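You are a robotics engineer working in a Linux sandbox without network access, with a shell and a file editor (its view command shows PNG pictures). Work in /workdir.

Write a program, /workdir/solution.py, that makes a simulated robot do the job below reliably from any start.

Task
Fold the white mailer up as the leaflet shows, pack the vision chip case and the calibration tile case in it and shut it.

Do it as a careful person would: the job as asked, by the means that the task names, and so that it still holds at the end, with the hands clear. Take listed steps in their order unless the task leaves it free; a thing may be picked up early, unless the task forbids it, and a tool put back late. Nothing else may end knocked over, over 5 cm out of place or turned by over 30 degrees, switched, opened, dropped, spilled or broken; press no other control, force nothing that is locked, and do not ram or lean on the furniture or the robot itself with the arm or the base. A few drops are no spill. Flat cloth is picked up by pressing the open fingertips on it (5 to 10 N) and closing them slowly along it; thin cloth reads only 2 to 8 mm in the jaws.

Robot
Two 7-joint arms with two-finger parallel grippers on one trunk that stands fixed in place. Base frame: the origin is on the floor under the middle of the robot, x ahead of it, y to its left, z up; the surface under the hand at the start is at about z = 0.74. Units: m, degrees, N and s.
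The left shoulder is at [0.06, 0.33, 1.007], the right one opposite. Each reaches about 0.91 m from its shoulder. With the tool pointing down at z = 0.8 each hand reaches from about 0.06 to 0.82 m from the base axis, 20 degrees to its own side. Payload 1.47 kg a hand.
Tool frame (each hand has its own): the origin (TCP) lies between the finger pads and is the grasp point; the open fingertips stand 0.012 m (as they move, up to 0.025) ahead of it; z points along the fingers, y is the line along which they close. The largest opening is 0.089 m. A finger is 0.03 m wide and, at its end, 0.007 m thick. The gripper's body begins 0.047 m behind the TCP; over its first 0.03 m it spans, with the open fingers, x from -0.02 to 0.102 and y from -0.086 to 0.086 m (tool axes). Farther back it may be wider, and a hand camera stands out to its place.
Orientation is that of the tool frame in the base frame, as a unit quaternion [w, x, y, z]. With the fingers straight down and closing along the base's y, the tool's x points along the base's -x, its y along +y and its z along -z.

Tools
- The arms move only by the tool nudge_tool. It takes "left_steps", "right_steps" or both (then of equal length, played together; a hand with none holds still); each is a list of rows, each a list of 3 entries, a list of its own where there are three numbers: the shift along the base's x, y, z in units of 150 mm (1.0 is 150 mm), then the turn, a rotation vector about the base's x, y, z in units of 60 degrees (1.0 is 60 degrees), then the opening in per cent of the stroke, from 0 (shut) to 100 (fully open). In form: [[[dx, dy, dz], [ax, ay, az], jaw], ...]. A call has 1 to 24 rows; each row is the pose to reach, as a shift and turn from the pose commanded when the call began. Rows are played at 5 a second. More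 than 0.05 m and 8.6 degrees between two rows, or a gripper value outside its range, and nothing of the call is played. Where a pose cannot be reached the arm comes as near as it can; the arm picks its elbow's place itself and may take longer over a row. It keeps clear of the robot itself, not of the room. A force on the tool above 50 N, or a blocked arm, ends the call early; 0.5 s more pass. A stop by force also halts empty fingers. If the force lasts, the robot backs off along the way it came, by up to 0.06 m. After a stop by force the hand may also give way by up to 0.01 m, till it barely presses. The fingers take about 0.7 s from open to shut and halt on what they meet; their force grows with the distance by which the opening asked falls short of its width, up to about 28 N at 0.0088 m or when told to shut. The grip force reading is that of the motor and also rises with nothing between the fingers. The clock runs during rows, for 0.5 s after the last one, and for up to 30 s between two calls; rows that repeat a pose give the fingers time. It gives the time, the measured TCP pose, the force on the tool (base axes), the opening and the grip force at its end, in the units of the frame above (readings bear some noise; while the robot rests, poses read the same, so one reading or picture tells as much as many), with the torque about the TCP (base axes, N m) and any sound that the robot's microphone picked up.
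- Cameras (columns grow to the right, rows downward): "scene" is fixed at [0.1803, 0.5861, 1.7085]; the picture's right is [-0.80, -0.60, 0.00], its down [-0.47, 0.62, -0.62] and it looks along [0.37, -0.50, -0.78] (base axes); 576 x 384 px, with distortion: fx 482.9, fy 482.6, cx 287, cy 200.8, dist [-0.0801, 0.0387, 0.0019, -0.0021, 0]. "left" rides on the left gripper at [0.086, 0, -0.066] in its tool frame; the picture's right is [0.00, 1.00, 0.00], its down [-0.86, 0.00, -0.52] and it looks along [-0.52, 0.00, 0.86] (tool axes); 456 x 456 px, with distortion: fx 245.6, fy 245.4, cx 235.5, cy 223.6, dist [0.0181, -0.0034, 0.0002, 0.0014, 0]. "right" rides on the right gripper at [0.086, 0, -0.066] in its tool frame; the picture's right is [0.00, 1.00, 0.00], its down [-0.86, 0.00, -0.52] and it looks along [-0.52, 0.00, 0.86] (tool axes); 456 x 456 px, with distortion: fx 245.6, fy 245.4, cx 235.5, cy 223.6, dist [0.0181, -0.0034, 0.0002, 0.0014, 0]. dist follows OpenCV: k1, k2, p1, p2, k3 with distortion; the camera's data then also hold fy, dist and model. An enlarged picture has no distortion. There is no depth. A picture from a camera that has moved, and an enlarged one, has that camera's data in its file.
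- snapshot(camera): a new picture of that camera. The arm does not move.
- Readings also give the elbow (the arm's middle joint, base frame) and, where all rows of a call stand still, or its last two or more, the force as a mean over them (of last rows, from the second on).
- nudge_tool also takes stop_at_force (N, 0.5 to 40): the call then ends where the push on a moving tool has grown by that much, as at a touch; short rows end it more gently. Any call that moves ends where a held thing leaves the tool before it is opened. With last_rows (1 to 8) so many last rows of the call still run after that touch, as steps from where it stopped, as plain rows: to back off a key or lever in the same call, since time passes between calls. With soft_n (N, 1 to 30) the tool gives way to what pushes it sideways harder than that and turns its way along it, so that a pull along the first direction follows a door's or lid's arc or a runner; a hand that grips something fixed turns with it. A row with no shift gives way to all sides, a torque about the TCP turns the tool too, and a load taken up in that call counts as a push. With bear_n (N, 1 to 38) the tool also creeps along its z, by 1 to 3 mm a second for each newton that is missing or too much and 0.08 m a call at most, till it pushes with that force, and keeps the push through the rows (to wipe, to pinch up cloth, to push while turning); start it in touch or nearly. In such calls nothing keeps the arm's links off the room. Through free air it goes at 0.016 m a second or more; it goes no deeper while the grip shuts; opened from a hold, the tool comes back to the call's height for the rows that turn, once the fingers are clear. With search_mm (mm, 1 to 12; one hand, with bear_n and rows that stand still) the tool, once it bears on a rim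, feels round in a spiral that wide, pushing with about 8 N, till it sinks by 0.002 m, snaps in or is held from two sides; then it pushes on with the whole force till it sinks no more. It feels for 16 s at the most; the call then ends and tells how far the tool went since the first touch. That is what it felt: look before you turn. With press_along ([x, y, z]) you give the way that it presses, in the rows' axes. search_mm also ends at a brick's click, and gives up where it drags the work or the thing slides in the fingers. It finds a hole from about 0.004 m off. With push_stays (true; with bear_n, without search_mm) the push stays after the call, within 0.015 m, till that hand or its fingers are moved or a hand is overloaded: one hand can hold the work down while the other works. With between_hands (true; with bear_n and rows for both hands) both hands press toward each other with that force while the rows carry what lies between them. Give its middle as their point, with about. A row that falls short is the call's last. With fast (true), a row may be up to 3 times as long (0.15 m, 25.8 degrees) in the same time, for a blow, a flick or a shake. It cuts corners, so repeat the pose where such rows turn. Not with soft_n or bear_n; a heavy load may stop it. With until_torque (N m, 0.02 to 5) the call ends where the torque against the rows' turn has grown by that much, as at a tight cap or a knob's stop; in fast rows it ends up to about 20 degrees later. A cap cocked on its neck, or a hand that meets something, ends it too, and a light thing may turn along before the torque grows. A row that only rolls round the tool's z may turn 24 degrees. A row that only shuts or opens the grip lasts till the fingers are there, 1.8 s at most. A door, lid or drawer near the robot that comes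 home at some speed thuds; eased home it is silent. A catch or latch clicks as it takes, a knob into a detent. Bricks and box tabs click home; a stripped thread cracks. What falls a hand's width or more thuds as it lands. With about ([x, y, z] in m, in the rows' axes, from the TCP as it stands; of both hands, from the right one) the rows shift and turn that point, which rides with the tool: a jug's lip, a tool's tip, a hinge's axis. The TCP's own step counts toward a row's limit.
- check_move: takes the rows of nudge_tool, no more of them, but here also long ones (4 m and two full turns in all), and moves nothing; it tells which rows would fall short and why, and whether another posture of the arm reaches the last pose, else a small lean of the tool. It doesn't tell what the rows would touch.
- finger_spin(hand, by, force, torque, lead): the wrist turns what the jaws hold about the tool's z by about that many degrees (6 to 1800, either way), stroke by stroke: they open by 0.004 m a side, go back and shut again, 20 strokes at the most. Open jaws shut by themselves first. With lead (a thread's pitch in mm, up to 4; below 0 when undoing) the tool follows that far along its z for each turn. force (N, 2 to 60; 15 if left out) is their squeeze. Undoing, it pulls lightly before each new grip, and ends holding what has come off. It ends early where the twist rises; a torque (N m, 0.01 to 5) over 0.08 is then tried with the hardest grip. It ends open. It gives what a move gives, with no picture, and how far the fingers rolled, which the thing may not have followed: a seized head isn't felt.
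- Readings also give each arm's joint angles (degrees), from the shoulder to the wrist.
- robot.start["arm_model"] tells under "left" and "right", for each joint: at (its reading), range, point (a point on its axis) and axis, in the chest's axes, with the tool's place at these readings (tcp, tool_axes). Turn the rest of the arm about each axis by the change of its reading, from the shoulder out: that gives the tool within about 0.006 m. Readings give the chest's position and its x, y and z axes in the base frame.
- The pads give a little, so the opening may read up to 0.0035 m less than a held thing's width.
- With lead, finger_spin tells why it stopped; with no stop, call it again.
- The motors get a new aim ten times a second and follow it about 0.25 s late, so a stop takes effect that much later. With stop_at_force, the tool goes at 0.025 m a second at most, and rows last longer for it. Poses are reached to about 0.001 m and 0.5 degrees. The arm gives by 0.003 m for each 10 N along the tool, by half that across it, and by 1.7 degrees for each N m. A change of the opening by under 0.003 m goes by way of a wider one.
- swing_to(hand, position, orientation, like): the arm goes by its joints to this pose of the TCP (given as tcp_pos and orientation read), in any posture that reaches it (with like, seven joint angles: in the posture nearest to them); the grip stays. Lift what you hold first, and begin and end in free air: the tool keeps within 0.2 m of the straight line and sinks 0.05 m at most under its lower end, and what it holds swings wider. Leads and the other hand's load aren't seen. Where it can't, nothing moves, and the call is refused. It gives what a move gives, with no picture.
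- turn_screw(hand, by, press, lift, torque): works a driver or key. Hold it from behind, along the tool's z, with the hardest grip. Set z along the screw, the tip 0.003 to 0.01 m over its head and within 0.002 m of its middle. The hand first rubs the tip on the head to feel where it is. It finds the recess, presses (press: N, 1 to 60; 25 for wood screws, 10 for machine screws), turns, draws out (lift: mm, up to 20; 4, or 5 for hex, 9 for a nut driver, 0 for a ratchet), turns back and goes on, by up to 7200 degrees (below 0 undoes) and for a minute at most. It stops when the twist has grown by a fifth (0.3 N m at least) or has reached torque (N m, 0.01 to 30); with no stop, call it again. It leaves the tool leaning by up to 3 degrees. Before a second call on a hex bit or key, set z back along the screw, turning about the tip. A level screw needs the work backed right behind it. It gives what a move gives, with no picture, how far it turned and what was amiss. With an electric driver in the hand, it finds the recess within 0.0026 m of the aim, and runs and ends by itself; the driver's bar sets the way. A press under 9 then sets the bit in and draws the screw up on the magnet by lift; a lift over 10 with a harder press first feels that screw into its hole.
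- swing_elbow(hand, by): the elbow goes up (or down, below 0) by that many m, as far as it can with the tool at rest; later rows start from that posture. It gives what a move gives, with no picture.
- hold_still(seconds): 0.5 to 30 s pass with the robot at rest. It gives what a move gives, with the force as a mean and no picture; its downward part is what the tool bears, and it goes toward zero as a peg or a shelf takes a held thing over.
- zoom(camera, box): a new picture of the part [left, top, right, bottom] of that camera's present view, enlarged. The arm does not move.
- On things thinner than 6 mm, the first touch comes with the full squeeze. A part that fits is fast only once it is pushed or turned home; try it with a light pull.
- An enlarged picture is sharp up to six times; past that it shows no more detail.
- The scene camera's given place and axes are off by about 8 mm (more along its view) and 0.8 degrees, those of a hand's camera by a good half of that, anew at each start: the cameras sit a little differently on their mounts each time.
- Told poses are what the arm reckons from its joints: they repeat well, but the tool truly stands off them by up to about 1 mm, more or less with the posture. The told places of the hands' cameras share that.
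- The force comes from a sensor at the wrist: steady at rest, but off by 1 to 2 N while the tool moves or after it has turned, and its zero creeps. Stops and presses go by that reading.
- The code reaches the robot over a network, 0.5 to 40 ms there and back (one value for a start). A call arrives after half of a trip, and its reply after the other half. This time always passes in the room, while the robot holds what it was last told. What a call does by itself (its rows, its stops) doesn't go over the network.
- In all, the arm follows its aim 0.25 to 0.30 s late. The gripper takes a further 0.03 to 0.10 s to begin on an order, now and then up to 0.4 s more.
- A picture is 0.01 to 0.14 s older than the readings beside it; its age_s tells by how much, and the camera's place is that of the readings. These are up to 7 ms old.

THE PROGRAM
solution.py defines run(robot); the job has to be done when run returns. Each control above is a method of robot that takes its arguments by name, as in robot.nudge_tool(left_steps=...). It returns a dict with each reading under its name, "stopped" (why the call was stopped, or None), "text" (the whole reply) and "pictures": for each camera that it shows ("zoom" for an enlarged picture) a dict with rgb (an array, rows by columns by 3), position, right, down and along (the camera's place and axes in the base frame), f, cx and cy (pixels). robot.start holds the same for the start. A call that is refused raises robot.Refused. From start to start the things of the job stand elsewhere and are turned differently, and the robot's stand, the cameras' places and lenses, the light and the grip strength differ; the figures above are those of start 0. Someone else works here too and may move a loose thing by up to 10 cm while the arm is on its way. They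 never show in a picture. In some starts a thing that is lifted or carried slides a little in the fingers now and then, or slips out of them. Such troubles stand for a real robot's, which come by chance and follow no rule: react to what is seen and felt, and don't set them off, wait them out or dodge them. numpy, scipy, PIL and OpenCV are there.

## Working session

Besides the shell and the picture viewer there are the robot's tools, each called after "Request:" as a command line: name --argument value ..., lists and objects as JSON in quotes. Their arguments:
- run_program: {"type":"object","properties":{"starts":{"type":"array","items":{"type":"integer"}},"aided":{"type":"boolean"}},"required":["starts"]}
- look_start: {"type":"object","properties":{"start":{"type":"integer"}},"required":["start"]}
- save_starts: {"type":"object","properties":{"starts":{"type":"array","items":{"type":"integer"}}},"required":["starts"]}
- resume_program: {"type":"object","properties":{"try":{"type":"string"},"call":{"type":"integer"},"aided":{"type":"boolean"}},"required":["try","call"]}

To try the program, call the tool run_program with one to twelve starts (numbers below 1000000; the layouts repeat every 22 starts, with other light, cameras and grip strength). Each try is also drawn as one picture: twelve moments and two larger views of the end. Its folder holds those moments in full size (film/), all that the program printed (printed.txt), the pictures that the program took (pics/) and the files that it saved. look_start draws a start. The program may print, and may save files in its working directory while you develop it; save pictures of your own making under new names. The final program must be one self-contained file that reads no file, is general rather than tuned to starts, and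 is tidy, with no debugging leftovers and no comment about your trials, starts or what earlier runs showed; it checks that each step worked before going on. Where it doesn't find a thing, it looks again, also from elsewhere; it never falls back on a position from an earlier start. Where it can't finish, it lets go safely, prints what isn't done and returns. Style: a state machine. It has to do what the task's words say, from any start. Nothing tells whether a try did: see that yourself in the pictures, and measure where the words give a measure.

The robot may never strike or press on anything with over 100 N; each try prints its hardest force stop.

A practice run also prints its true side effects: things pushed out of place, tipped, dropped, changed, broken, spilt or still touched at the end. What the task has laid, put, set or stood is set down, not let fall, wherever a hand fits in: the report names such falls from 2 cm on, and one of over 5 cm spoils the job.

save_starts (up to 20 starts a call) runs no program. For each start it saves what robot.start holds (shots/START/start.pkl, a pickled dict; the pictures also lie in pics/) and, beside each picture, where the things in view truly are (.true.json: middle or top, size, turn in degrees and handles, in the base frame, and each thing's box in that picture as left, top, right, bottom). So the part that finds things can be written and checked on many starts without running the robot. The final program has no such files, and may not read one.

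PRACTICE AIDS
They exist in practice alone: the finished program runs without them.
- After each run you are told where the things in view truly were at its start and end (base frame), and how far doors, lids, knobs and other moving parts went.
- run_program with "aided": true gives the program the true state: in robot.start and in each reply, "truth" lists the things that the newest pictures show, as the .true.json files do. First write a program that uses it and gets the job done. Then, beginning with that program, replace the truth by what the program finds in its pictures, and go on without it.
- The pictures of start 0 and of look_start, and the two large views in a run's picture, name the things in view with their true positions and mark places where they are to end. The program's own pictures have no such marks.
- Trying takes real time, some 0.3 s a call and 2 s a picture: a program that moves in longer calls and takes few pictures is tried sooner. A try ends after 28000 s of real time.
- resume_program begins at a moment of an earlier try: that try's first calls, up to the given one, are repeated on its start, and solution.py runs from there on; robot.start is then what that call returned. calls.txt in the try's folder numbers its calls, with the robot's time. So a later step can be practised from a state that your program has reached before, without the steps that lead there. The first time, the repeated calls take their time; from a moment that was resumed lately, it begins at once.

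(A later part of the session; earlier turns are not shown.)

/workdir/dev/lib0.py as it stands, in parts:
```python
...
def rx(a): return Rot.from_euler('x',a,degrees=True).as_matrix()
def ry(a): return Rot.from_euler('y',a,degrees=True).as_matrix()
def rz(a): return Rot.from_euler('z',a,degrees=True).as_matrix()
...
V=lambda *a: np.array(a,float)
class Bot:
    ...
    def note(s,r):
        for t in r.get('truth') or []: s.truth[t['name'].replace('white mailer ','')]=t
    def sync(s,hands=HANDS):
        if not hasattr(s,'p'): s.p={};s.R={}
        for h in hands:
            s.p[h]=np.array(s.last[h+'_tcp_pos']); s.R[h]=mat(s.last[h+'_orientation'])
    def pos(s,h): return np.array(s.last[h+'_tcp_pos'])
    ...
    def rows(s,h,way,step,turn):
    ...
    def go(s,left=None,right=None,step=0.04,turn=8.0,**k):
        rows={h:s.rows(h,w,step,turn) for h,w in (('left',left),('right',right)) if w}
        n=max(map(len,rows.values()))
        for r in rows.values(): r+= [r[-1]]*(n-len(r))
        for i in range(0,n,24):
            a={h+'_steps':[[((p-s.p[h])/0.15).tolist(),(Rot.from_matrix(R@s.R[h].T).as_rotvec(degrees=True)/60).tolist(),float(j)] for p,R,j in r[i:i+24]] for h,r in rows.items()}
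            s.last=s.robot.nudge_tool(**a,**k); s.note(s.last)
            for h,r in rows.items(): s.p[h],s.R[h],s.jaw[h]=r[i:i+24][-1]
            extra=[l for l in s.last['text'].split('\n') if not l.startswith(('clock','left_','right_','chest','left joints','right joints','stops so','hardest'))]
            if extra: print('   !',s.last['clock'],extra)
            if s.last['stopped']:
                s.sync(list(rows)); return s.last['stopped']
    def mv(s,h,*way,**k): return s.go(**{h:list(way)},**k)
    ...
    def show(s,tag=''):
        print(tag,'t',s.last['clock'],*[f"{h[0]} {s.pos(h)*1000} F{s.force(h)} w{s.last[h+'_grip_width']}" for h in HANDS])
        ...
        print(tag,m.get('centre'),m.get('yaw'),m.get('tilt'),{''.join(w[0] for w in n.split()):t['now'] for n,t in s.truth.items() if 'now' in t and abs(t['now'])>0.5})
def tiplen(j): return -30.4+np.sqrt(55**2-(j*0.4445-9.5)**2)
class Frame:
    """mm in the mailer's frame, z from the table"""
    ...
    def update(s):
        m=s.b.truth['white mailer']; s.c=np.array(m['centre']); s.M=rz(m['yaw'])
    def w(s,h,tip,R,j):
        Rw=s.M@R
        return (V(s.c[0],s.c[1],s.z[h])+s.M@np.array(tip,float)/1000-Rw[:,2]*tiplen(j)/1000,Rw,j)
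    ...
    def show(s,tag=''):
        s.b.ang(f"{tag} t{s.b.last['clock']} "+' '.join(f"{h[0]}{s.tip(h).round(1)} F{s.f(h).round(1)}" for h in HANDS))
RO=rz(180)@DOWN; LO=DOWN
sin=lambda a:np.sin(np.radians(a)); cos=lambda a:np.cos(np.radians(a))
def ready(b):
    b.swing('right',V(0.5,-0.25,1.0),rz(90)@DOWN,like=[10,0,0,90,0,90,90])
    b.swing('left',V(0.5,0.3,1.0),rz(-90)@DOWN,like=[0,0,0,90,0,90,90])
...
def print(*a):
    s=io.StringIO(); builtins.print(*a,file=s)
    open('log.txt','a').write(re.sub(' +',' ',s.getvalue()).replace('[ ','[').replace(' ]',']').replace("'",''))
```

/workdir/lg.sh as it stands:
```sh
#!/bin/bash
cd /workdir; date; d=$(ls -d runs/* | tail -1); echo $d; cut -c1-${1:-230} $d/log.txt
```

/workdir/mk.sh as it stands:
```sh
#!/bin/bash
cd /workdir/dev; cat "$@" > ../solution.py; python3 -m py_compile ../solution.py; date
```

Request:
run_program --starts '[8]' --aided true

```text
start 8: the program ran to its end; ended at 46 s after 27 calls; force stops 0; side effects: loan box is still touched; picture: runs/007_start8/film.png
truly, at the start (base frame, m): white mailer middle [0.57, 0.041, 0.741], turned -92.0 degrees; vision chip case middle [0.654, 0.415, 0.749], turned 53.0 degrees; white mailer inside top [0.574, 0.041, 0.743], turned -92.0 degrees; calibration tile case middle [0.701, -0.238, 0.749], turned 135.0 degrees; white mailer left front ear middle [0.487, 0.17, 0.741], turned to -0.0 degrees (shut 90.0, open 0.0); white mailer left inner wall middle [0.578, 0.242, 0.741], turned to 0.0 degrees (shut 90.0, open 0.0); white mailer left wall top middle [0.576, 0.209, 0.741], turned to 0.0 degrees (shut 90.0, open 0.0); white mailer left outer wall middle [0.575, 0.175, 0.741], turned to -0.0 degrees (shut 90.0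, open 0.0); white mailer right front ear middle [0.478, -0.082, 0.741], turned to -0.0 degrees (shut 90.0, open 0.0); white mailer right inner wall middle [0.563, -0.16, 0.741], turned to 0.0 degrees (shut 90.0, open 0.0); white mailer right wall top middle [0.565, -0.127, 0.741], turned to 0.0 degrees (shut 90.0, open 0.0); white mailer right outer wall middle [0.566, -0.093, 0.741], turned to -0.0 degrees (shut 90.0, open 0.0); white mailer front wall middle [0.481, 0.044, 0.741], turned to -0.0 degrees (shut 90.0, open 0.0); white mailer left back ear middle [0.663, 0.164, 0.741], turned to 0.0 degrees (shut 90.0, open 0.0); white mailer right back ear middle [0.654, -0.088, 0.741], turned to 0.0 degrees (shut 90.0, open 0.0); white mailer back wall middle [0.66, 0.038, 0.741], turned to -0.0 degrees (shut 90.0, open 0.0)
truly, at the end (base frame, m): white mailer middle [0.571, 0.04, 0.741], turned -92.0 degrees; vision chip case middle [0.654, 0.415, 0.749], turned 53.0 degrees; white mailer inside top [0.575, 0.04, 0.743], turned -92.0 degrees; calibration tile case middle [0.701, -0.238, 0.749], turned 135.0 degrees; white mailer front wall middle [0.482, 0.043, 0.741], turned to 0.0 degrees (shut 90.0, open 0.0); white mailer back wall middle [0.661, 0.037, 0.742], turned to 0.0 degrees (shut 90.0, open 0.0); white mailer right front ear middle [0.479, -0.083, 0.742], turned to 0.0 degrees (shut 90.0, open 0.0); white mailer left outer wall middle [0.576, 0.174, 0.741], turned to 0.0 degrees (shut 90.0, open 0.0); white mailer right outer wall middle [0.567, -0.094, 0.742], turned to 0.1 degrees (shut 90.0, open 0.0); white mailer left back ear middle [0.664, 0.163, 0.742], turned to 0.0 degrees (shut 90.0, open 0.0); white mailer left front ear middle [0.487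, 0.169, 0.742], turned to 0.0 degrees (shut 90.0, open 0.0); white mailer right wall top middle [0.566, -0.128, 0.742], turned to -0.0 degrees (shut 90.0, open 0.0); white mailer left wall top middle [0.577, 0.208, 0.742], turned to -0.0 degrees (shut 90.0, open 0.0); white mailer right back ear middle [0.655, -0.089, 0.742], turned to 0.0 degrees (shut 90.0, open 0.0); white mailer right inner wall middle [0.565, -0.161, 0.742], turned to 0.0 degrees (shut 90.0, open 0.0); white mailer left inner wall middle [0.578, 0.241, 0.742], turned to -0.0 degrees (shut 90.0, open 0.0)
truly, parts that move: white mailer left front ear turns from 90 (shut) to 0 (open) degrees: -0 at the start, -0 to -0 on the way, 0 at the end; white mailer left inner wall turns from 90 (shut) to 0 (open) degrees: 0 at the start, 0 to 0 on the way, -0 at the end; white mailer left wall top turns from 90 (shut) to 0 (open) degrees: 0 at the start, 0 to 0 on the way, -0 at the end; white mailer left outer wall turns from 90 (shut) to 0 (open) degrees: -0 at the start, -0 to -0 on the way, 0 at the end; white mailer right front ear turns from 90 (shut) to 0 (open) degrees: -0 at the start, -0 to -0 on the way, 0 at the end; white mailer right inner wall turns from 90 (shut) to 0 (open) degrees: 0 at the start, 0 to 0 on the way, 0 at the end; white mailer right wall top turns from 90 (shut) to 0 (open) degrees: 0 at the start, 0 to 0 on the way, -0 at the end; white mailer right outer wall turns from 90 (shut) to 0 (open) degrees: -0 at the start, -0 to 0.1 on the way, 0.1 at the end
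```

```bash
cd /workdir; ./lg.sh | sed -E 's/ l\[[^]]*\] F\[[^]]*\]//'
```

```text
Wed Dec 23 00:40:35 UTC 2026
runs/007_start8
 ! 16.2 ["stopped in row 9 (right hand): the force on the tool changed by as much as was asked; the commanded pose now lies on the rows line, as far along as the tool got"]
shut t16.2 r[200.3 100.3 0.5] F[0.2 -0.1 0.5] [0.57, 0.041, 0.741] -92.0 0 {}
shut t17.0 r[200.3 100.4 0.5] F[0.5 -1.6 3.5] [0.57, 0.041, 0.741] -92.0 0 {}
 ! 20.8 ["stopped in row 8 (right hand): the force on the tool changed by as much as was asked; the commanded pose now lies on the rows line, as far along as the tool got"]
y30 t20.8 r[199.8 100.2 8.] F[0. -0.1 0.4] [0.57, 0.041, 0.741] -92.0 0 {}
y30 t21.5 r[199.8 100.3 7.9] F[0.5 -1.7 3.5] [0.57, 0.041, 0.741] -92.0 0 {}
 ! 25.9 ["stopped in row 8 (right hand): the force on the tool changed by as much as was asked; the commanded pose now lies on the rows line, as far along as the tool got"]
x30 t25.9 r[200.1 100.2 2.5] F[0.1 0.1 0.4] [0.57, 0.041, 0.741] -92.0 0 {}
x30 t26.6 r[200.1 100.4 2.4] F[0.6 -1.5 3.3] [0.57, 0.041, 0.741] -92.0 0 {}
 ! 30.0 ["stopped in row 6 (right hand): the force on the tool changed by as much as was asked; the commanded pose now lies on the rows line, as far along as the tool got"]
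open t30.0 r[199.6 99.7 2.9] F[0. -0.2 0.6] [0.571, 0.041, 0.742] -92.0 0 {}
open t30.8 r[199.6 100. 2.7] F[-0.6 -0.9 2.8] [0.571, 0.041, 0.742] -92.0 0 {}
32.02702021598816
near t35.8 r[50. -82. 10.2] F[-0.1 -0. -0.1] [0.571, 0.041, 0.742] -92.0 0 {}
36.45460319519043
hold t37.3 r[50.1 -82.3 10.2] F[0.1 0.2 -0.1] [0.571, 0.04, 0.741] -92.0 0 {}
39.278061866760254
 ! 39.9 ["stopped in row 10 (right hand): the force on the tool changed by as much as was asked; the commanded pose now lies on the rows line, as far along as the tool got"]
edge t39.9 r[50.1 -75.3 10.] F[0.1 -0.1 0.3] [0.571, 0.04, 0.741] -92.0 0 {}
59.087926736758845
0 t40.6 r[49.8 -73.7 11.3] F[0.6 -0.4 0.9] [0.571, 0.04, 0.741] -92.0 0 {}
3 t41.4 r[49.9 -74. 12.7] F[-0.2 -0.2 0.] [0.571, 0.04, 0.741] -92.0 0 {}
6 t42.2 r[49.9 -74.2 15.3] F[0. -0.1 0.1] [0.571, 0.04, 0.741] -92.0 0 {}
10 t42.9 r[49.4 -73.2 18.7] F[-0.1 -0.1 0.] [0.571, 0.04, 0.741] -92.0 0 {}
20 t43.7 r[49.7 -71.2 25.9] F[-0.2 -0. 0.] [0.571, 0.04, 0.741] -92.0 0 {}
30 t44.5 r[49.9 -66. 33.] F[0.2 -0.2 -0.1] [0.571, 0.04, 0.741] -92.0 0 {}
45 t45.2 r[49.4 -57. 42.4] F[0. -0.4 -0.3] [0.571, 0.04, 0.741] -92.0 0 {}
60 t46.0 r[50.3 -44.4 51.4] F[0.1 -0.2 0.] [0.571, 0.04, 0.741] -92.0 0 {}
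60.109692096710205
```

```bash
cd /workdir; python3 - <<'E'
s=open('dev/lib0.py').read()
s=s.replace("""            s.last=s.robot.nudge_tool(**a,**k); s.note(s.last)
""","""            p0={h:(s.p[h],s.R[h],s.jaw[h]) for h in rows}
            s.last=s.robot.nudge_tool(**a,**k); s.note(s.last)
""")
s=s.replace("""                s.sync(list(rows)); return""","""                if "row's line" in s.last['text']:
                    for h,r in rows.items():
                        pts=[p0[h]]+r[i:i+24]; best=None
                        for A,B in zip(pts,pts[1:]):
                            d=B[0]-A[0]; t=np.clip((s.pos(h)-A[0])@d/max(d@d,1e-12),0,1); q=A[0]+t*d; e=np.linalg.norm(q-s.pos(h))
                            if best is None or e<best: best=e; s.p[h]=q; s.R[h]=Rot.from_rotvec(t*Rot.from_matrix(B[1]@A[1].T).as_rotvec()).as_matrix()@A[1]; s.jaw[h]=B[2]
                else: s.sync(list(rows))
                return""")
s=s.replace("if extra: print('   !',s.last['clock'],extra)","if extra and 'as much as was asked' not in extra[0]: print('   !',s.last['clock'],extra)")
s=s.replace("return -30.4+","return -30.4+0.5*(1-j/100)+")
open('dev/lib0.py','w').write(s)
E
cat > dev/e4.py <<'E'
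def run(robot):
    b=Bot(robot); F=Frame(b); ready(b); t0=time.time()
    L=lambda tip,R=LO,j=0:F.w('left',tip,R,j)
    Rr=lambda tip,R=RO,j=0:F.w('right',tip,R,j)
    HL=ry(-20)@LO
    def pad(y,z,tilt=15):
        R=rx(tilt)@RO
        return Rr(V(50,y,z)+rx(tilt)@V(0,44.45,0),R,100)
    b.go(left=[L((-20,0,60),HL,70),L((-20,0,11),HL,70)],right=[pad(-125,40),pad(-125,0)]); F.show('near'); print(time.time()-t0)
    b.mv('left',L((-20,0,1),HL,70),step=0.003); F.show('hold'); print(time.time()-t0)
    F.update()
    r=58
    for a in (0,2,4,6,10,20,30,45,60):
        b.mv('right',pad(-59-r*cos(a),r*sin(a)-min(a/6,7))); F.show(a)
        if a==20 and b.truth['front wall']['now']<5: return
    def P(a): return pad(-59-50*cos(a)-1.4*sin(a),1.4+50*sin(a)-1.4*cos(a))
    print(time.time()-t0)
    for a in (75,): b.mv('right',P(a)); F.show(a)
    for top in (90,120):
        b.mv('right',*[P(a) for a in range(90,top+1,10)]); F.show(top)
        for a in range(top-15,top-61,-15): b.mv('right',P(a)); F.show(a)
        b.last=robot.hold_still(seconds=3); b.note(b.last); F.show('3s')
        b.mv('right',*[P(a) for a in range(top-50,90,10)])
    print(time.time()-t0)
E
./mk.sh lib0.py e4.py
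```

```text
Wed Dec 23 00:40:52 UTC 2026
```

Request:
run_program --starts '[8]' --aided true

```text
start 8: the program ran to its end; ended at 20 s after 10 calls; force stops 0; side effects: loan box is still touched; picture: runs/008_start8/film.png
truly, at the start (base frame, m): white mailer middle [0.57, 0.041, 0.741], turned -92.0 degrees; vision chip case middle [0.654, 0.415, 0.749], turned 53.0 degrees; white mailer inside top [0.574, 0.041, 0.743], turned -92.0 degrees; calibration tile case middle [0.701, -0.238, 0.749], turned 135.0 degrees; white mailer left front ear middle [0.487, 0.17, 0.741], turned to -0.0 degrees (shut 90.0, open 0.0); white mailer left inner wall middle [0.578, 0.242, 0.741], turned to 0.0 degrees (shut 90.0, open 0.0); white mailer left wall top middle [0.576, 0.209, 0.741], turned to 0.0 degrees (shut 90.0, open 0.0); white mailer left outer wall middle [0.575, 0.175, 0.741], turned to -0.0 degrees (shut 90.0, open 0.0); white mailer right front ear middle [0.478, -0.082, 0.741], turned to -0.0 degrees (shut 90.0, open 0.0); white mailer right inner wall middle [0.563, -0.16, 0.741], turned to 0.0 degrees (shut 90.0, open 0.0); white mailer right wall top middle [0.565, -0.127, 0.741], turned to 0.0 degrees (shut 90.0, open 0.0); white mailer right outer wall middle [0.566, -0.093, 0.741], turned to -0.0 degrees (shut 90.0, open 0.0); white mailer front wall middle [0.481, 0.044, 0.741], turned to -0.0 degrees (shut 90.0, open 0.0); white mailer left back ear middle [0.663, 0.164, 0.741], turned to 0.0 degrees (shut 90.0, open 0.0); white mailer right back ear middle [0.654, -0.088, 0.741], turned to 0.0 degrees (shut 90.0, open 0.0); white mailer back wall middle [0.66, 0.038, 0.741], turned to -0.0 degrees (shut 90.0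, open 0.0)
truly, at the end (base frame, m): white mailer middle [0.573, 0.041, 0.741], turned -92.0 degrees; vision chip case middle [0.654, 0.415, 0.749], turned 53.0 degrees; white mailer inside top [0.577, 0.041, 0.743], turned -92.0 degrees; calibration tile case middle [0.701, -0.238, 0.749], turned 135.0 degrees; white mailer front wall middle [0.483, 0.044, 0.742], turned to 1.1 degrees (shut 90.0, open 0.0); white mailer right front ear middle [0.481, -0.083, 0.742], turned to 0.0 degrees (shut 90.0, open 0.0); white mailer back wall middle [0.662, 0.039, 0.741], turned to 0.0 degrees (shut 90.0, open 0.0); white mailer left outer wall middle [0.576, 0.175, 0.741], turned to 0.0 degrees (shut 90.0, open 0.0); white mailer right outer wall middle [0.569, -0.093, 0.741], turned to 0.0 degrees (shut 90.0, open 0.0); white mailer left front ear middle [0.488, 0.17, 0.742], turned to 0.0 degrees (shut 90.0, open 0.0); white mailer left back ear middle [0.664, 0.165, 0.742], turned to 0.0 degrees (shut 90.0, open 0.0); white mailer left wall top middle [0.577, 0.209, 0.742], turned to -0.0 degrees (shut 90.0, open 0.0); white mailer right inner wall middle [0.567, -0.16, 0.742], turned to -0.0 degrees (shut 90.0, open 0.0); white mailer left inner wall middle [0.578, 0.242, 0.742], turned to -0.0 degrees (shut 90.0, open 0.0); white mailer right back ear middle [0.657, -0.087, 0.742], turned to 0.0 degrees (shut 90.0, open 0.0); white mailer lid middle [0.75, 0.036, 0.742], turned to 0.0 degrees (shut 90.0, open 0.0)
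truly, parts that move: white mailer left front ear turns from 90 (shut) to 0 (open) degrees: -0 at the start, -0 to -0 on the way, 0 at the end; white mailer left inner wall turns from 90 (shut) to 0 (open) degrees: 0 at the start, 0 to 0 on the way, -0 at the end; white mailer left wall top turns from 90 (shut) to 0 (open) degrees: 0 at the start, 0 to 0 on the way, -0 at the end; white mailer left outer wall turns from 90 (shut) to 0 (open) degrees: -0 at the start, -0 to -0 on the way, 0 at the end; white mailer right front ear turns from 90 (shut) to 0 (open) degrees: -0 at the start, -0 to -0 on the way, 0 at the end; white mailer right inner wall turns from 90 (shut) to 0 (open) degrees: 0 at the start, 0 to 0 on the way, -0 at the end; white mailer right wall top turns from 90 (shut) to 0 (open) degrees: 0 at the start, 0 to 0 on the way, -0 at the end; white mailer right outer wall turns from 90 (shut) to 0 (open) degrees: -0 at the start, -0 to -0 on the way, 0 at the end
```

```bash
cd /workdir; ./lg.sh | sed -E 's/ l\[[^]]*\]//'
```

```text
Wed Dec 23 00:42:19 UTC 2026
runs/008_start8
near t13.5 F[-0. 1. 2.] r[49.9 -82.3 11.5] F[1.4 -0.7 -0.1] [0.57, 0.041, 0.741] -92.0 0 {}
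3.2750821113586426
hold t14.8 F[-0.9 -1.5 13.1] r[50.1 -82.3 11.6] F[1.5 -0.8 -0.1] [0.571, 0.041, 0.741] -92.0 0 {}
5.7432732582092285
0 t15.6 F[-0.7 -0.9 13.1] r[50.1 -75.8 11.2] F[2.3 -3.5 1.1] [0.571, 0.041, 0.741] -92.0 0 {}
2 t16.4 F[-0.5 -0.3 12.6] r[50.5 -75. 12.7] F[2.3 -2.7 -0.7] [0.572, 0.041, 0.741] -92.0 0 {fw: 1.1}
4 t17.1 F[-0.6 -0.3 12.7] r[50.5 -74.6 14.8] F[2.4 -3. -1.] [0.572, 0.041, 0.741] -92.0 0 {fw: 2.5}
6 t18.1 F[-0.5 -0.2 12.6] r[49.7 -73.2 17.2] F[1.4 -0.8 0.] [0.573, 0.041, 0.741] -92.0 0 {fw: 1.1}
10 t18.8 F[-0.5 -0.2 12.4] r[49.8 -73.9 20.] F[1.5 -0.6 0.] [0.573, 0.041, 0.741] -92.0 0 {fw: 1.1}
20 t19.6 F[-0.5 -0.2 12.5] r[49.7 -70.7 28.4] F[1.4 -0.6 -0.1] [0.573, 0.041, 0.741] -92.0 0 {fw: 1.1}
```

```bash
cd /workdir; python3 - <<'E'
s=open('dev/e4.py').read()
s=s.replace("L((-20,0,1),HL,70)","L((-20,0,-7),HL,70)").replace("V(50,y,z)","V(40,y,z)").replace("ry(-20)","ry(-30)").replace("L((-20,0,11)","L((-20,0,14)")
s=s.replace("    for a in (0,2,4,6,10,20,30,45,60):\n","    for a in (0,4,8,14,20,30,45,60):\n        r=np.interp(a,[0,8,20],[56,53,52])\n")
s=s.replace("r*sin(a)-min(a/6,7)","r*sin(a)")
open('dev/e4.py','w').write(s)
E
./mk.sh lib0.py e4.py
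```

```text
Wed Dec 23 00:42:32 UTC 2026
```

Request:
run_program --starts '[8]' --aided true

```text
start 8: the program ran to its end; ended at 20 s after 9 calls; force stops 0; side effects: loan box is still touched; picture: runs/009_start8/film.png
truly, at the start (base frame, m): white mailer middle [0.57, 0.041, 0.741], turned -92.0 degrees; vision chip case middle [0.654, 0.415, 0.749], turned 53.0 degrees; white mailer inside top [0.574, 0.041, 0.743], turned -92.0 degrees; calibration tile case middle [0.701, -0.238, 0.749], turned 135.0 degrees; white mailer left front ear middle [0.487, 0.17, 0.741], turned to -0.0 degrees (shut 90.0, open 0.0); white mailer left inner wall middle [0.578, 0.242, 0.741], turned to 0.0 degrees (shut 90.0, open 0.0); white mailer left wall top middle [0.576, 0.209, 0.741], turned to 0.0 degrees (shut 90.0, open 0.0); white mailer left outer wall middle [0.575, 0.175, 0.741], turned to -0.0 degrees (shut 90.0, open 0.0); white mailer right front ear middle [0.478, -0.082, 0.741], turned to -0.0 degrees (shut 90.0, open 0.0); white mailer right inner wall middle [0.563, -0.16, 0.741], turned to 0.0 degrees (shut 90.0, open 0.0); white mailer right wall top middle [0.565, -0.127, 0.741], turned to 0.0 degrees (shut 90.0, open 0.0); white mailer right outer wall middle [0.566, -0.093, 0.741], turned to -0.0 degrees (shut 90.0, open 0.0); white mailer front wall middle [0.481, 0.044, 0.741], turned to -0.0 degrees (shut 90.0, open 0.0); white mailer left back ear middle [0.663, 0.164, 0.741], turned to 0.0 degrees (shut 90.0, open 0.0); white mailer right back ear middle [0.654, -0.088, 0.741], turned to 0.0 degrees (shut 90.0, open 0.0); white mailer back wall middle [0.66, 0.038, 0.741], turned to -0.0 degrees (shut 90.0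, open 0.0)
truly, at the end (base frame, m): white mailer middle [0.575, 0.041, 0.741], turned -91.0 degrees; vision chip case middle [0.654, 0.415, 0.749], turned 53.0 degrees; white mailer inside top [0.579, 0.041, 0.743], turned -91.0 degrees; calibration tile case middle [0.701, -0.238, 0.749], turned 135.0 degrees; white mailer front wall middle [0.485, 0.043, 0.742], turned to 0.2 degrees (shut 90.0, open 0.0); white mailer right front ear middle [0.484, -0.083, 0.742], turned to 0.0 degrees (shut 90.0, open 0.0); white mailer back wall middle [0.664, 0.039, 0.741], turned to 0.0 degrees (shut 90.0, open 0.0); white mailer left outer wall middle [0.578, 0.175, 0.742], turned to 0.8 degrees (shut 90.0, open 0.0); white mailer right outer wall middle [0.572, -0.093, 0.742], turned to 0.2 degrees (shut 90.0, open 0.0); white mailer left front ear middle [0.489, 0.169, 0.742], turned to 0.0 degrees (shut 90.0, open 0.0); white mailer left back ear middle [0.666, 0.165, 0.741], turned to 0.0 degrees (shut 90.0, open 0.0); white mailer left wall top middle [0.578, 0.209, 0.742], turned to -0.0 degrees (shut 90.0, open 0.0); white mailer right wall top middle [0.571, -0.127, 0.742], turned to 0.0 degrees (shut 90.0, open 0.0); white mailer left inner wall middle [0.579, 0.242, 0.743], turned to -0.0 degrees (shut 90.0, open 0.0); white mailer right back ear middle [0.66, -0.087, 0.742], turned to 0.0 degrees (shut 90.0, open 0.0); white mailer lid middle [0.752, 0.037, 0.742], turned to -0.0 degrees (shut 90.0, open 0.0)
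truly, parts that move: white mailer left front ear turns from 90 (shut) to 0 (open) degrees: -0 at the start, -0 to -0 on the way, 0 at the end; white mailer left inner wall turns from 90 (shut) to 0 (open) degrees: 0 at the start, 0 to 0 on the way, -0 at the end; white mailer left wall top turns from 90 (shut) to 0 (open) degrees: 0 at the start, 0 to 0 on the way, -0 at the end; white mailer left outer wall turns from 90 (shut) to 0 (open) degrees: -0 at the start, -0 to 0.8 on the way, 0.8 at the end; white mailer right front ear turns from 90 (shut) to 0 (open) degrees: -0 at the start, -0 to -0 on the way, 0 at the end; white mailer right inner wall turns from 90 (shut) to 0 (open) degrees: 0 at the start, 0 to 0 on the way, 0 at the end; white mailer right wall top turns from 90 (shut) to 0 (open) degrees: 0 at the start, 0 to 0 on the way, 0 at the end; white mailer right outer wall turns from 90 (shut) to 0 (open) degrees: -0 at the start, -0 to 0.2 on the way, 0.2 at the end
```

```bash
cd /workdir; ./lg.sh | sed -E 's/ l\[[^]]*\]//'
```

```text
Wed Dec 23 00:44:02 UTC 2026
runs/009_start8
near t13.6 F[0.2 0.9 1.6] r[40. -82. 10.8] F[1.6 -0.8 -0.1] [0.57, 0.041, 0.741] -92.0 0 {}
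3.349885940551758
hold t16.3 F[-3. -6.5 30.1] r[40.2 -82.4 11.7] F[1.4 -0.6 -0.1] [0.571, 0.041, 0.741] -92.0 0 {}
7.537007570266724
0 t17.0 F[-2.4 -5. 29.] r[39.9 -74.9 12.] F[3.2 -4.8 1.1] [0.572, 0.041, 0.741] -92.0 0 {}
4 t17.8 F[-2. -4.6 28.6] r[40.2 -73.5 13.3] F[2.6 -4.8 -1.] [0.573, 0.041, 0.741] -92.0 0 {fw: 1.2}
8 t18.6 F[-1.6 -3.9 27.8] r[40.6 -71.8 17.1] F[2.6 -5.1 -1.2] [0.575, 0.041, 0.741] -91.0 0 {low: 0.8, fw: 4.0}
14 t19.3 F[-1.4 -3.9 27.5] r[39.8 -67.5 24.8] F[1.5 -0.7 0.] [0.575, 0.041, 0.741] -91.0 0 {low: 0.8}
20 t20.1 F[-1.5 -4. 27.6] r[39.7 -65.4 29.6] F[1.2 -0.9 0.] [0.575, 0.041, 0.741] -91.0 0 {low: 0.8}
```

```bash
cd /workdir; cat > dev/e5.py <<'E'
def run(robot):
    b=Bot(robot); F=Frame(b); ready(b); t0=time.time()
    L=lambda tip,R=LO,j=0:F.w('left',tip,R,j)
    Rr=lambda tip,R=RO,j=0:F.w('right',tip,R,j)
    HL=ry(-25)@LO
    def pad(y,z,tilt=15):
        R=rx(tilt)@RO
        return Rr(V(45,y,z)+rx(tilt)@V(0,44.45,0),R,100)
    b.go(left=[L((-20,0,60),HL,70),L((-20,0,12),HL,70)],right=[pad(-150,40)])
    b.mv('left',L((-20,0,5),HL,70),L((-20,-25,5),HL,70),step=0.005); F.show('drag')
    b.mv('left',L((-20,-27,-2),HL,70),step=0.005); F.show('hold')
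    F.update()
    b.mv('right',pad(-130,20),pad(-130,-10))
    def P(a): return pad(-59-52*cos(a)-1.5*sin(a),1.5+52*sin(a)-1.5*cos(a))
    for y,z in ((-117,-10),(-115,-5),(-114,0),(-113,5),(-112,10),(-110,15)):
        b.mv('right',pad(y,z)); F.show(z)
    for a in (30,45,60,75): b.mv('right',P(a)); F.show(a)
    if b.truth['front wall']['now']<20: return
    for top in (90,125):
        b.mv('right',*[P(a) for a in np.linspace(80,top,4)]); F.show(top)
        for a in range(top-10,top-51,-10): b.mv('right',P(a)); F.show(a)
        b.last=robot.hold_still(seconds=2); b.note(b.last); F.show('2s')
    print(time.time()-t0)
    b.mv('right',pad(-100,100))
    def pad2(x,z,tilt=4):
        R=ry(tilt)@rz(90)@RO
        return Rr(V(x,0,z)+ry(tilt)@V(-44.45,0,0),R,100)
    F.update()
    b.mv('right',pad2(237,80),pad2(237,5),pad2(237,-1.5)); F.show('down')
    for x,z in ((226,-1.5),(225,1),(225,4),(225,8),(224,15),(222,25),(218,40),(208,60),(195,80)):
        b.mv('right',pad2(x,z),step=0.005); F.show(z)
    b.mv('right',pad2(250,80)); F.show('off')
    print(time.time()-t0)
E
./mk.sh lib0.py e5.py
```

```text
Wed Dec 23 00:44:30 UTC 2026
```

Request:
run_program --starts '[8]' --aided true

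```text
start 8: the program ran to its end; ended at 57 s after 42 calls; force stops 0; side effects: loan box is still touched; picture: runs/010_start8/film.png
truly, at the start (base frame, m): white mailer middle [0.57, 0.041, 0.741], turned -92.0 degrees; vision chip case middle [0.654, 0.415, 0.749], turned 53.0 degrees; white mailer inside top [0.574, 0.041, 0.743], turned -92.0 degrees; calibration tile case middle [0.701, -0.238, 0.749], turned 135.0 degrees; white mailer left front ear middle [0.487, 0.17, 0.741], turned to -0.0 degrees (shut 90.0, open 0.0); white mailer left inner wall middle [0.578, 0.242, 0.741], turned to 0.0 degrees (shut 90.0, open 0.0); white mailer left wall top middle [0.576, 0.209, 0.741], turned to 0.0 degrees (shut 90.0, open 0.0); white mailer left outer wall middle [0.575, 0.175, 0.741], turned to -0.0 degrees (shut 90.0, open 0.0); white mailer right front ear middle [0.478, -0.082, 0.741], turned to -0.0 degrees (shut 90.0, open 0.0); white mailer right inner wall middle [0.563, -0.16, 0.741], turned to 0.0 degrees (shut 90.0, open 0.0); white mailer right wall top middle [0.565, -0.127, 0.741], turned to 0.0 degrees (shut 90.0, open 0.0); white mailer right outer wall middle [0.566, -0.093, 0.741], turned to -0.0 degrees (shut 90.0, open 0.0); white mailer front wall middle [0.481, 0.044, 0.741], turned to -0.0 degrees (shut 90.0, open 0.0); white mailer left back ear middle [0.663, 0.164, 0.741], turned to 0.0 degrees (shut 90.0, open 0.0); white mailer right back ear middle [0.654, -0.088, 0.741], turned to 0.0 degrees (shut 90.0, open 0.0); white mailer back wall middle [0.66, 0.038, 0.741], turned to -0.0 degrees (shut 90.0, open 0.0)
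truly, at the end (base frame, m): white mailer middle [0.582, 0.06, 0.742], turned -77.0 degrees; vision chip case middle [0.654, 0.415, 0.749], turned 53.0 degrees; white mailer inside top [0.585, 0.06, 0.743], turned -77.0 degrees; calibration tile case middle [0.701, -0.238, 0.749], turned 135.0 degrees; white mailer front wall middle [0.5, 0.041, 0.759], turned to 36.2 degrees (shut 90.0, open 0.0); white mailer right inner wall middle [0.627, -0.136, 0.742], turned to 0.0 degrees (shut 90.0, open 0.0); white mailer right wall top middle [0.62, -0.104, 0.742], turned to -0.0 degrees (shut 90.0, open 0.0); white mailer back wall middle [0.669, 0.08, 0.742], turned to -0.0 degrees (shut 90.0, open 0.0); white mailer left outer wall middle [0.551, 0.19, 0.742], turned to 0.3 degrees (shut 90.0, open 0.0); white mailer right outer wall middle [0.612, -0.071, 0.742], turned to 0.0 degrees (shut 90.0, open 0.0); white mailer left front ear middle [0.473, 0.164, 0.759], turned to 0.0 degrees (shut 90.0, open 0.0); white mailer right front ear middle [0.53, -0.082, 0.759], turned to -0.0 degrees (shut 90.0, open 0.0); white mailer left wall top middle [0.544, 0.223, 0.742], turned to -0.0 degrees (shut 90.0, open 0.0); white mailer right back ear middle [0.696, -0.043, 0.742], turned to 0.0 degrees (shut 90.0, open 0.0); white mailer left back ear middle [0.639, 0.202, 0.742], turned to 0.3 degrees (shut 90.0, open 0.0); white mailer left inner wall middle [0.536, 0.255, 0.742], turned to -0.0 degrees (shut 90.0, open 0.0)
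truly, parts that move: white mailer left front ear turns from 90 (shut) to 0 (open) degrees: -0 at the start, -0 to -0 on the way, 0 at the end; white mailer left inner wall turns from 90 (shut) to 0 (open) degrees: 0 at the start, 0 to 0 on the way, -0 at the end; white mailer left wall top turns from 90 (shut) to 0 (open) degrees: 0 at the start, 0 to 0 on the way, -0 at the end; white mailer left outer wall turns from 90 (shut) to 0 (open) degrees: -0 at the start, -0 to 0.3 on the way, 0.3 at the end; white mailer right front ear turns from 90 (shut) to 0 (open) degrees: -0 at the start, -0 to -0 on the way, -0 at the end; white mailer right inner wall turns from 90 (shut) to 0 (open) degrees: 0 at the start, 0 to 4.6 on the way, 0 at the end; white mailer right wall top turns from 90 (shut) to 0 (open) degrees: 0 at the start, 0 to 5.1 on the way, -0 at the end; white mailer right outer wall turns from 90 (shut) to 0 (open) degrees: -0 at the start, -0 to 6.6 on the way, 0 at the end
```

```bash
cd /workdir; ./lg.sh | sed -E 's/ l\[[^]]*\]//'
```

```text
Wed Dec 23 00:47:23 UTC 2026
runs/010_start8
drag t15.6 F[-0.1 3.4 8.1] r[45. -107.1 51.] F[1.4 -0.8 -0.1] [0.56, 0.041, 0.741] -91.0 0 {}
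hold t16.6 F[-1.2 1.2 17.9] r[45. -107.2 51.1] F[1.5 -0.6 -0.1] [0.56, 0.041, 0.741] -91.0 0 {}
-10 t18.3 F[-1.6 1. 18.2] r[44.7 -74.5 2.] F[0.9 -1.8 0.6] [0.56, 0.041, 0.741] -91.0 0 {}
-5 t19.1 F[-1.2 0.9 18.1] r[45.2 -74.1 5.8] F[1.4 -3.9 -1.] [0.56, 0.041, 0.741] -91.0 0 {fw: 3.7}
0 t19.8 F[-1. 1.4 17.7] r[45.3 -73.6 9.5] F[2. -4.7 -2.3] [0.561, 0.041, 0.741] -91.0 0 {fw: 7.2}
5 t20.6 F[-0.6 1.9 17.4] r[45.7 -72.4 14.1] F[1.3 -4.2 -3.4] [0.561, 0.041, 0.741] -91.0 0 {fw: 11.6}
10 t21.4 F[-0.2 2.2 17.2] r[46. -71.8 18.7] F[1.4 -4. -3.4] [0.561, 0.041, 0.741] -91.0 0 {fw: 14.7}
15 t22.1 F[-0.1 2.4 17.1] r[46.2 -70.4 23.1] F[2.8 -6.2 -3.1] [0.561, 0.041, 0.741] -91.0 0 {fw: 18.6}
30 t22.9 F[-0.1 2.4 17.1] r[46.2 -65.4 34.7] F[2.5 -6. -2.5] [0.561, 0.041, 0.741] -91.0 0 {fw: 30.2}
45 t23.6 F[-0.2 2.3 17.] r[46.2 -56.7 46.9] F[3.6 -5.5 -1.3] [0.561, 0.041, 0.741] -91.0 0 {fw: 44.5}
60 t24.4 F[-0.3 2.3 17.1] r[45.8 -45.7 56.1] F[3.8 -4.6 -0.7] [0.561, 0.041, 0.741] -91.0 0 {fw: 57.9}
75 t25.2 F[0.1 3.2 17.] r[45.9 -34.3 61.1] F[3. -5.7 -0.2] [0.562, 0.041, 0.741] -91.0 0 {fw: 69.6}
90 t26.6 F[0.9 9.8 15.] r[45.9 -23.3 61.8] F[3.8 -9.7 -2.] [0.567, 0.044, 0.741] -88.0 0 {fw: 72.7}
80 t27.3 F[-0.2 6.4 15.6] r[45.8 -28.1 62.3] F[1.8 -3.7 -3.] [0.567, 0.044, 0.741] -88.0 0 {fw: 68.9}
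70 t28.1 F[-0.9 5.6 15.3] r[45.3 -35.9 60.6] F[1.6 -2.5 -1.8] [0.567, 0.044, 0.741] -88.0 0 {fw: 61.5}
60 t28.9 F[-1. 5.5 15.4] r[44.6 -43.6 57.5] F[1.2 -1.6 -1.1] [0.567, 0.044, 0.741] -88.0 0 {fw: 53.4}
50 t29.6 F[-1. 5.6 15.3] r[45.1 -50.8 52.5] F[1.7 -1.3 -0.4] [0.567, 0.044, 0.741] -88.0 0 {fw: 44.9}
40 t30.4 F[-0.8 5.6 15.3] r[44.8 -57.4 45.5] F[1.5 -0.8 -0.5] [0.567, 0.044, 0.741] -88.0 0 {fw: 36.1}
2s t32.9 F[-0.9 5.4 15.4] r[44.8 -57.5 45.6] F[1.4 -0.7 0.] [0.567, 0.044, 0.741] -88.0 0 {fw: 36.1}
 ! 34.1 [stopped in row 4 (left hand): the held thing left the tool; the commanded pose is now the measured one]
125 t34.1 F[1. 1.9 3.2] r[43.6 -18.6 61.4] F[1.5 -0.3 -0.6] [0.583, 0.056, 0.742] -77.0 0 {fw: 37.4}
115 t34.9 F[0.1 2. 4.] r[45.2 4.3 60.4] F[1.2 -0.7 -0.2] [0.583, 0.056, 0.742] -77.0 0 {fw: 36.3}
105 t35.7 F[0.1 1.9 3.8] r[46.2 -4.1 63.4] F[1.5 -0.4 -0.2] [0.583, 0.056, 0.742] -77.0 0 {fw: 36.3}
95 t36.4 F[0.3 1.9 3.8] r[46.3 -13. 64.6] F[1.2 -0.9 0.2] [0.583, 0.056, 0.742] -77.0 0 {fw: 36.3}
85 t37.2 F[0.2 2. 3.9] r[46.2 -22. 64.6] F[1.6 -0.7 0.1] [0.583, 0.056, 0.742] -77.0 0 {fw: 36.3}
75 t38.0 F[0.1 1.7 4.] r[45.9 -31. 63.1] F[1.6 -0.7 -0.3] [0.583, 0.056, 0.742] -77.0 0 {fw: 36.3}
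2s t40.5 F[-0. 1.8 4.1] r[45.7 -31. 63.1] F[1.4 -0.7 -0.2] [0.583, 0.056, 0.742] -77.0 0 {fw: 36.3}
63.22822117805481
down t45.5 F[0.5 1.7 4.1] r[192.9 0.8 3.1] F[2.4 -1.3 3.3] [0.583, 0.056, 0.742] -77.0 0 {fw: 36.3}
-1.5 t46.7 F[0.3 1.6 4.3] r[185.3 0.6 2.9] F[4.8 -1.5 2.8] [0.583, 0.056, 0.742] -77.0 0 {fw: 36.3}
1 t47.5 F[-0.7 0.8 4.4] r[182.8 -0.4 3.4] F[4.4 -0.9 0.] [0.582, 0.059, 0.742] -77.0 0 {fw: 36.2}
4 t48.2 F[-0.8 0.9 4.8] r[182.6 -0.2 6.3] F[4.3 -1.1 0.1] [0.582, 0.059, 0.742] -77.0 0 {row: 1.2, fw: 36.2}
8 t49.0 F[-0.8 0.8 4.7] r[182.4 -0.3 10.7] F[4.2 -0.8 0.2] [0.582, 0.059, 0.742] -77.0 0 {riw: 1.1, rwt: 1.3, row: 2.3, fw: 36.2}
15 t50.0 F[-0.7 0.8 4.7] r[180.7 -0.1 17.7] F[4.3 -1.5 0.1] [0.582, 0.059, 0.742] -77.0 0 {riw: 2.5, rwt: 2.8, row: 4.0, fw: 36.2}
25 t51.1 F[-0.9 0.7 4.6] r[178.7 -0.4 28.1] F[4.5 -0.7 0.1] [0.581, 0.059, 0.742] -77.0 0 {riw: 4.6, rwt: 5.1, row: 6.6, fw: 36.2}
40 t52.6 F[-0.5 0.8 4.5] r[174.1 -0.1 42.9] F[1.8 -1.6 0.1] [0.582, 0.06, 0.742] -77.0 0 {fw: 36.2}
60 t54.2 F[-0.7 1. 4.4] r[163.7 0.2 62.6] F[1.7 -1.4 0.2] [0.582, 0.06, 0.742] -77.0 0 {fw: 36.2}
80 t55.8 F[-0.5 0.9 4.3] r[151. 0.3 82.7] F[1.8 -1.5 0.] [0.582, 0.06, 0.742] -77.0 0 {fw: 36.2}
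off t56.7 F[-0.6 0.9 4.5] r[205.5 0.1 83.1] F[1.6 -1.4 0.2] [0.582, 0.06, 0.742] -77.0 0 {fw: 36.2}
92.90222501754761
```

```bash
cd /workdir; head -2 runs/010_start8/log.txt; cat > dev/e6.py <<'E'
def run(robot):
    b=Bot(robot); F=Frame(b); ready(b); t0=time.time()
    L=lambda tip,R=LO,j=0:F.w('left',tip,R,j)
    Rr=lambda tip,R=RO,j=0:F.w('right',tip,R,j)
    HL=ry(-25)@LO
    def pad(y,z,tilt=15):
        R=rx(tilt)@RO
        return Rr(V(40,y,z)+rx(tilt)@V(0,44.45,0),R,100)
    def pad2(x,z,tilt=4):
        R=ry(tilt)@rz(90)@RO
        return Rr(V(x,0,z)+ry(tilt)@V(-44.45,0,0),R,100)
    def wait(t): b.last=robot.hold_still(seconds=t); b.note(b.last); F.show(f'wait{t}')
    b.go(left=[L((-30,40,60),HL),L((-30,40,12),HL)],right=[pad2(237,60),pad2(237,5)])
    b.go(left=[L((-30,40,11),HL)],right=[pad2(237,4)],stop_at_force=5); F.show('tare')
    b.mv('left',L((-30,39,-4),HL),step=0.005); F.show('hold')
    F.update()
    b.mv('right',pad2(237,-1.0)); F.show('down')
    for x,z in ((226,-1.0),(226,8),(236,8),(236,-1)):
        b.mv('right',pad2(x,z),step=0.004); F.show(z)
    b.mv('right',pad2(236,1,20))
    for x,z in ((226,1),(224,10),(221,20),(216,30),(216,10),(240,10)):
        b.mv('right',pad2(x,z,20),step=0.005); F.show(z)
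    b.mv('right',pad2(240,70,20),pad(-127,70,3),pad(-127,5,3),pad(-127,-1,3)); F.update()
    for y,z in ((-117,-1),(-117,2.5),(-124,2.5),(-124,-1),(-116,-1)):
        b.mv('right',pad(y,z,3),step=0.003); F.show(z)
    def P(a): return pad(-59-50*cos(a)-1.5*sin(a),1.5+50*sin(a)-1.5*cos(a),20)
    for y,z,t in ((-115,4,11),(-114,9,19),(-112,15,20)):
        b.mv('right',pad(y,z,t)); F.show(z)
    for a in (30,60): b.mv('right',P(a-10),P(a)); F.show(a)
    if b.truth['front wall']['now']<20: return
    a=60
    for top,w in ((95,0),(115,0),(115,6),(135,0),(150,0)):
        b.mv('right',*[P(a) for a in np.linspace(a,top,6)]); F.show(top)
        if w: wait(w)
        b.mv('right',P(top-10),P(top-20)); F.show(top-20)
        a=top-60
        b.mv('right',*[P(a) for a in np.linspace(top-30,a,4)]); F.show(a)
    wait(5)
    print(time.time()-t0)
E
./mk.sh lib0.py e6.py
```

```text
drag t15.6 l[-20.2 -20.8 9.3] F[-0.1 3.4 8.1] r[45. -107.1 51.] F[1.4 -0.8 -0.1] [0.56, 0.041, 0.741] -91.0 0 {}
hold t16.6 l[-20.2 -21.5 9.] F[-1.2 1.2 17.9] r[45. -107.2 51.1] F[1.5 -0.6 -0.1] [0.56, 0.041, 0.741] -91.0 0 {}
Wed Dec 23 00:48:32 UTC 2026
```

Request:
run_program --starts '[8]' --aided true

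```text
start 8: the program ran to its end; ended at 76 s after 45 calls; force stops 0; side effects: loan box is still touched; loan box front is still touched; picture: runs/011_start8/film.png
truly, at the start (base frame, m): white mailer middle [0.57, 0.041, 0.741], turned -92.0 degrees; vision chip case middle [0.654, 0.415, 0.749], turned 53.0 degrees; white mailer inside top [0.574, 0.041, 0.743], turned -92.0 degrees; calibration tile case middle [0.701, -0.238, 0.749], turned 135.0 degrees; white mailer left front ear middle [0.487, 0.17, 0.741], turned to -0.0 degrees (shut 90.0, open 0.0); white mailer left inner wall middle [0.578, 0.242, 0.741], turned to 0.0 degrees (shut 90.0, open 0.0); white mailer left wall top middle [0.576, 0.209, 0.741], turned to 0.0 degrees (shut 90.0, open 0.0); white mailer left outer wall middle [0.575, 0.175, 0.741], turned to -0.0 degrees (shut 90.0, open 0.0); white mailer right front ear middle [0.478, -0.082, 0.741], turned to -0.0 degrees (shut 90.0, open 0.0); white mailer right inner wall middle [0.563, -0.16, 0.741], turned to 0.0 degrees (shut 90.0, open 0.0); white mailer right wall top middle [0.565, -0.127, 0.741], turned to 0.0 degrees (shut 90.0, open 0.0); white mailer right outer wall middle [0.566, -0.093, 0.741], turned to -0.0 degrees (shut 90.0, open 0.0); white mailer front wall middle [0.481, 0.044, 0.741], turned to -0.0 degrees (shut 90.0, open 0.0); white mailer left back ear middle [0.663, 0.164, 0.741], turned to 0.0 degrees (shut 90.0, open 0.0); white mailer right back ear middle [0.654, -0.088, 0.741], turned to 0.0 degrees (shut 90.0, open 0.0); white mailer back wall middle [0.66, 0.038, 0.741], turned to -0.0 degrees (shut 90.0, open 0.0)
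truly, at the end (base frame, m): white mailer middle [0.582, 0.04, 0.741], turned -89.0 degrees; vision chip case middle [0.654, 0.415, 0.749], turned 53.0 degrees; white mailer inside top [0.586, 0.04, 0.743], turned -89.0 degrees; calibration tile case middle [0.701, -0.238, 0.749], turned 135.0 degrees; white mailer front wall middle [0.516, 0.039, 0.771], turned to 76.3 degrees (shut 90.0, open 0.0); white mailer back wall middle [0.672, 0.042, 0.741], turned to 0.0 degrees (shut 90.0, open 0.0); white mailer left back ear middle [0.668, 0.168, 0.742], turned to 0.1 degrees (shut 90.0, open 0.0); white mailer left outer wall middle [0.579, 0.174, 0.742], turned to 0.1 degrees (shut 90.0, open 0.0); white mailer right front ear middle [0.519, -0.087, 0.77], turned to -1.4 degrees (shut 90.0, open 0.0); white mailer right outer wall middle [0.585, -0.094, 0.742], turned to 0.1 degrees (shut 90.0, open 0.0); white mailer left front ear middle [0.513, 0.165, 0.77], turned to -1.4 degrees (shut 90.0, open 0.0); white mailer left wall top middle [0.578, 0.208, 0.742], turned to -0.0 degrees (shut 90.0, open 0.0); white mailer lid middle [0.76, 0.044, 0.742], turned to -0.0 degrees (shut 90.0, open 0.0); white mailer right wall top middle [0.586, -0.128, 0.742], turned to 0.9 degrees (shut 90.0, open 0.0); white mailer left lid wing middle [0.758, 0.159, 0.742], turned to 0.0 degrees (shut 90.0, open 0.0); white mailer left inner wall middle [0.578, 0.241, 0.742], turned to -0.0 degrees (shut 90.0, open 0.0)
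truly, parts that move: white mailer left front ear turns from 90 (shut) to 0 (open) degrees: -0 at the start, -1.4 to -0 on the way, -1.4 at the end; white mailer left inner wall turns from 90 (shut) to 0 (open) degrees: 0 at the start, 0 to 0 on the way, -0 at the end; white mailer left wall top turns from 90 (shut) to 0 (open) degrees: 0 at the start, 0 to 0 on the way, -0 at the end; white mailer left outer wall turns from 90 (shut) to 0 (open) degrees: -0 at the start, -0 to 1 on the way, 0.1 at the end; white mailer right front ear turns from 90 (shut) to 0 (open) degrees: -0 at the start, -1.4 to -0 on the way, -1.4 at the end; white mailer right inner wall turns from 90 (shut) to 0 (open) degrees: 0 at the start, 0 to 9.6 on the way, 1.1 at the end; white mailer right wall top turns from 90 (shut) to 0 (open) degrees: 0 at the start, 0 to 10.1 on the way, 0.9 at the end; white mailer right outer wall turns from 90 (shut) to 0 (open) degrees: -0 at the start, -0 to 8.1 on the way, 0.1 at the end
```

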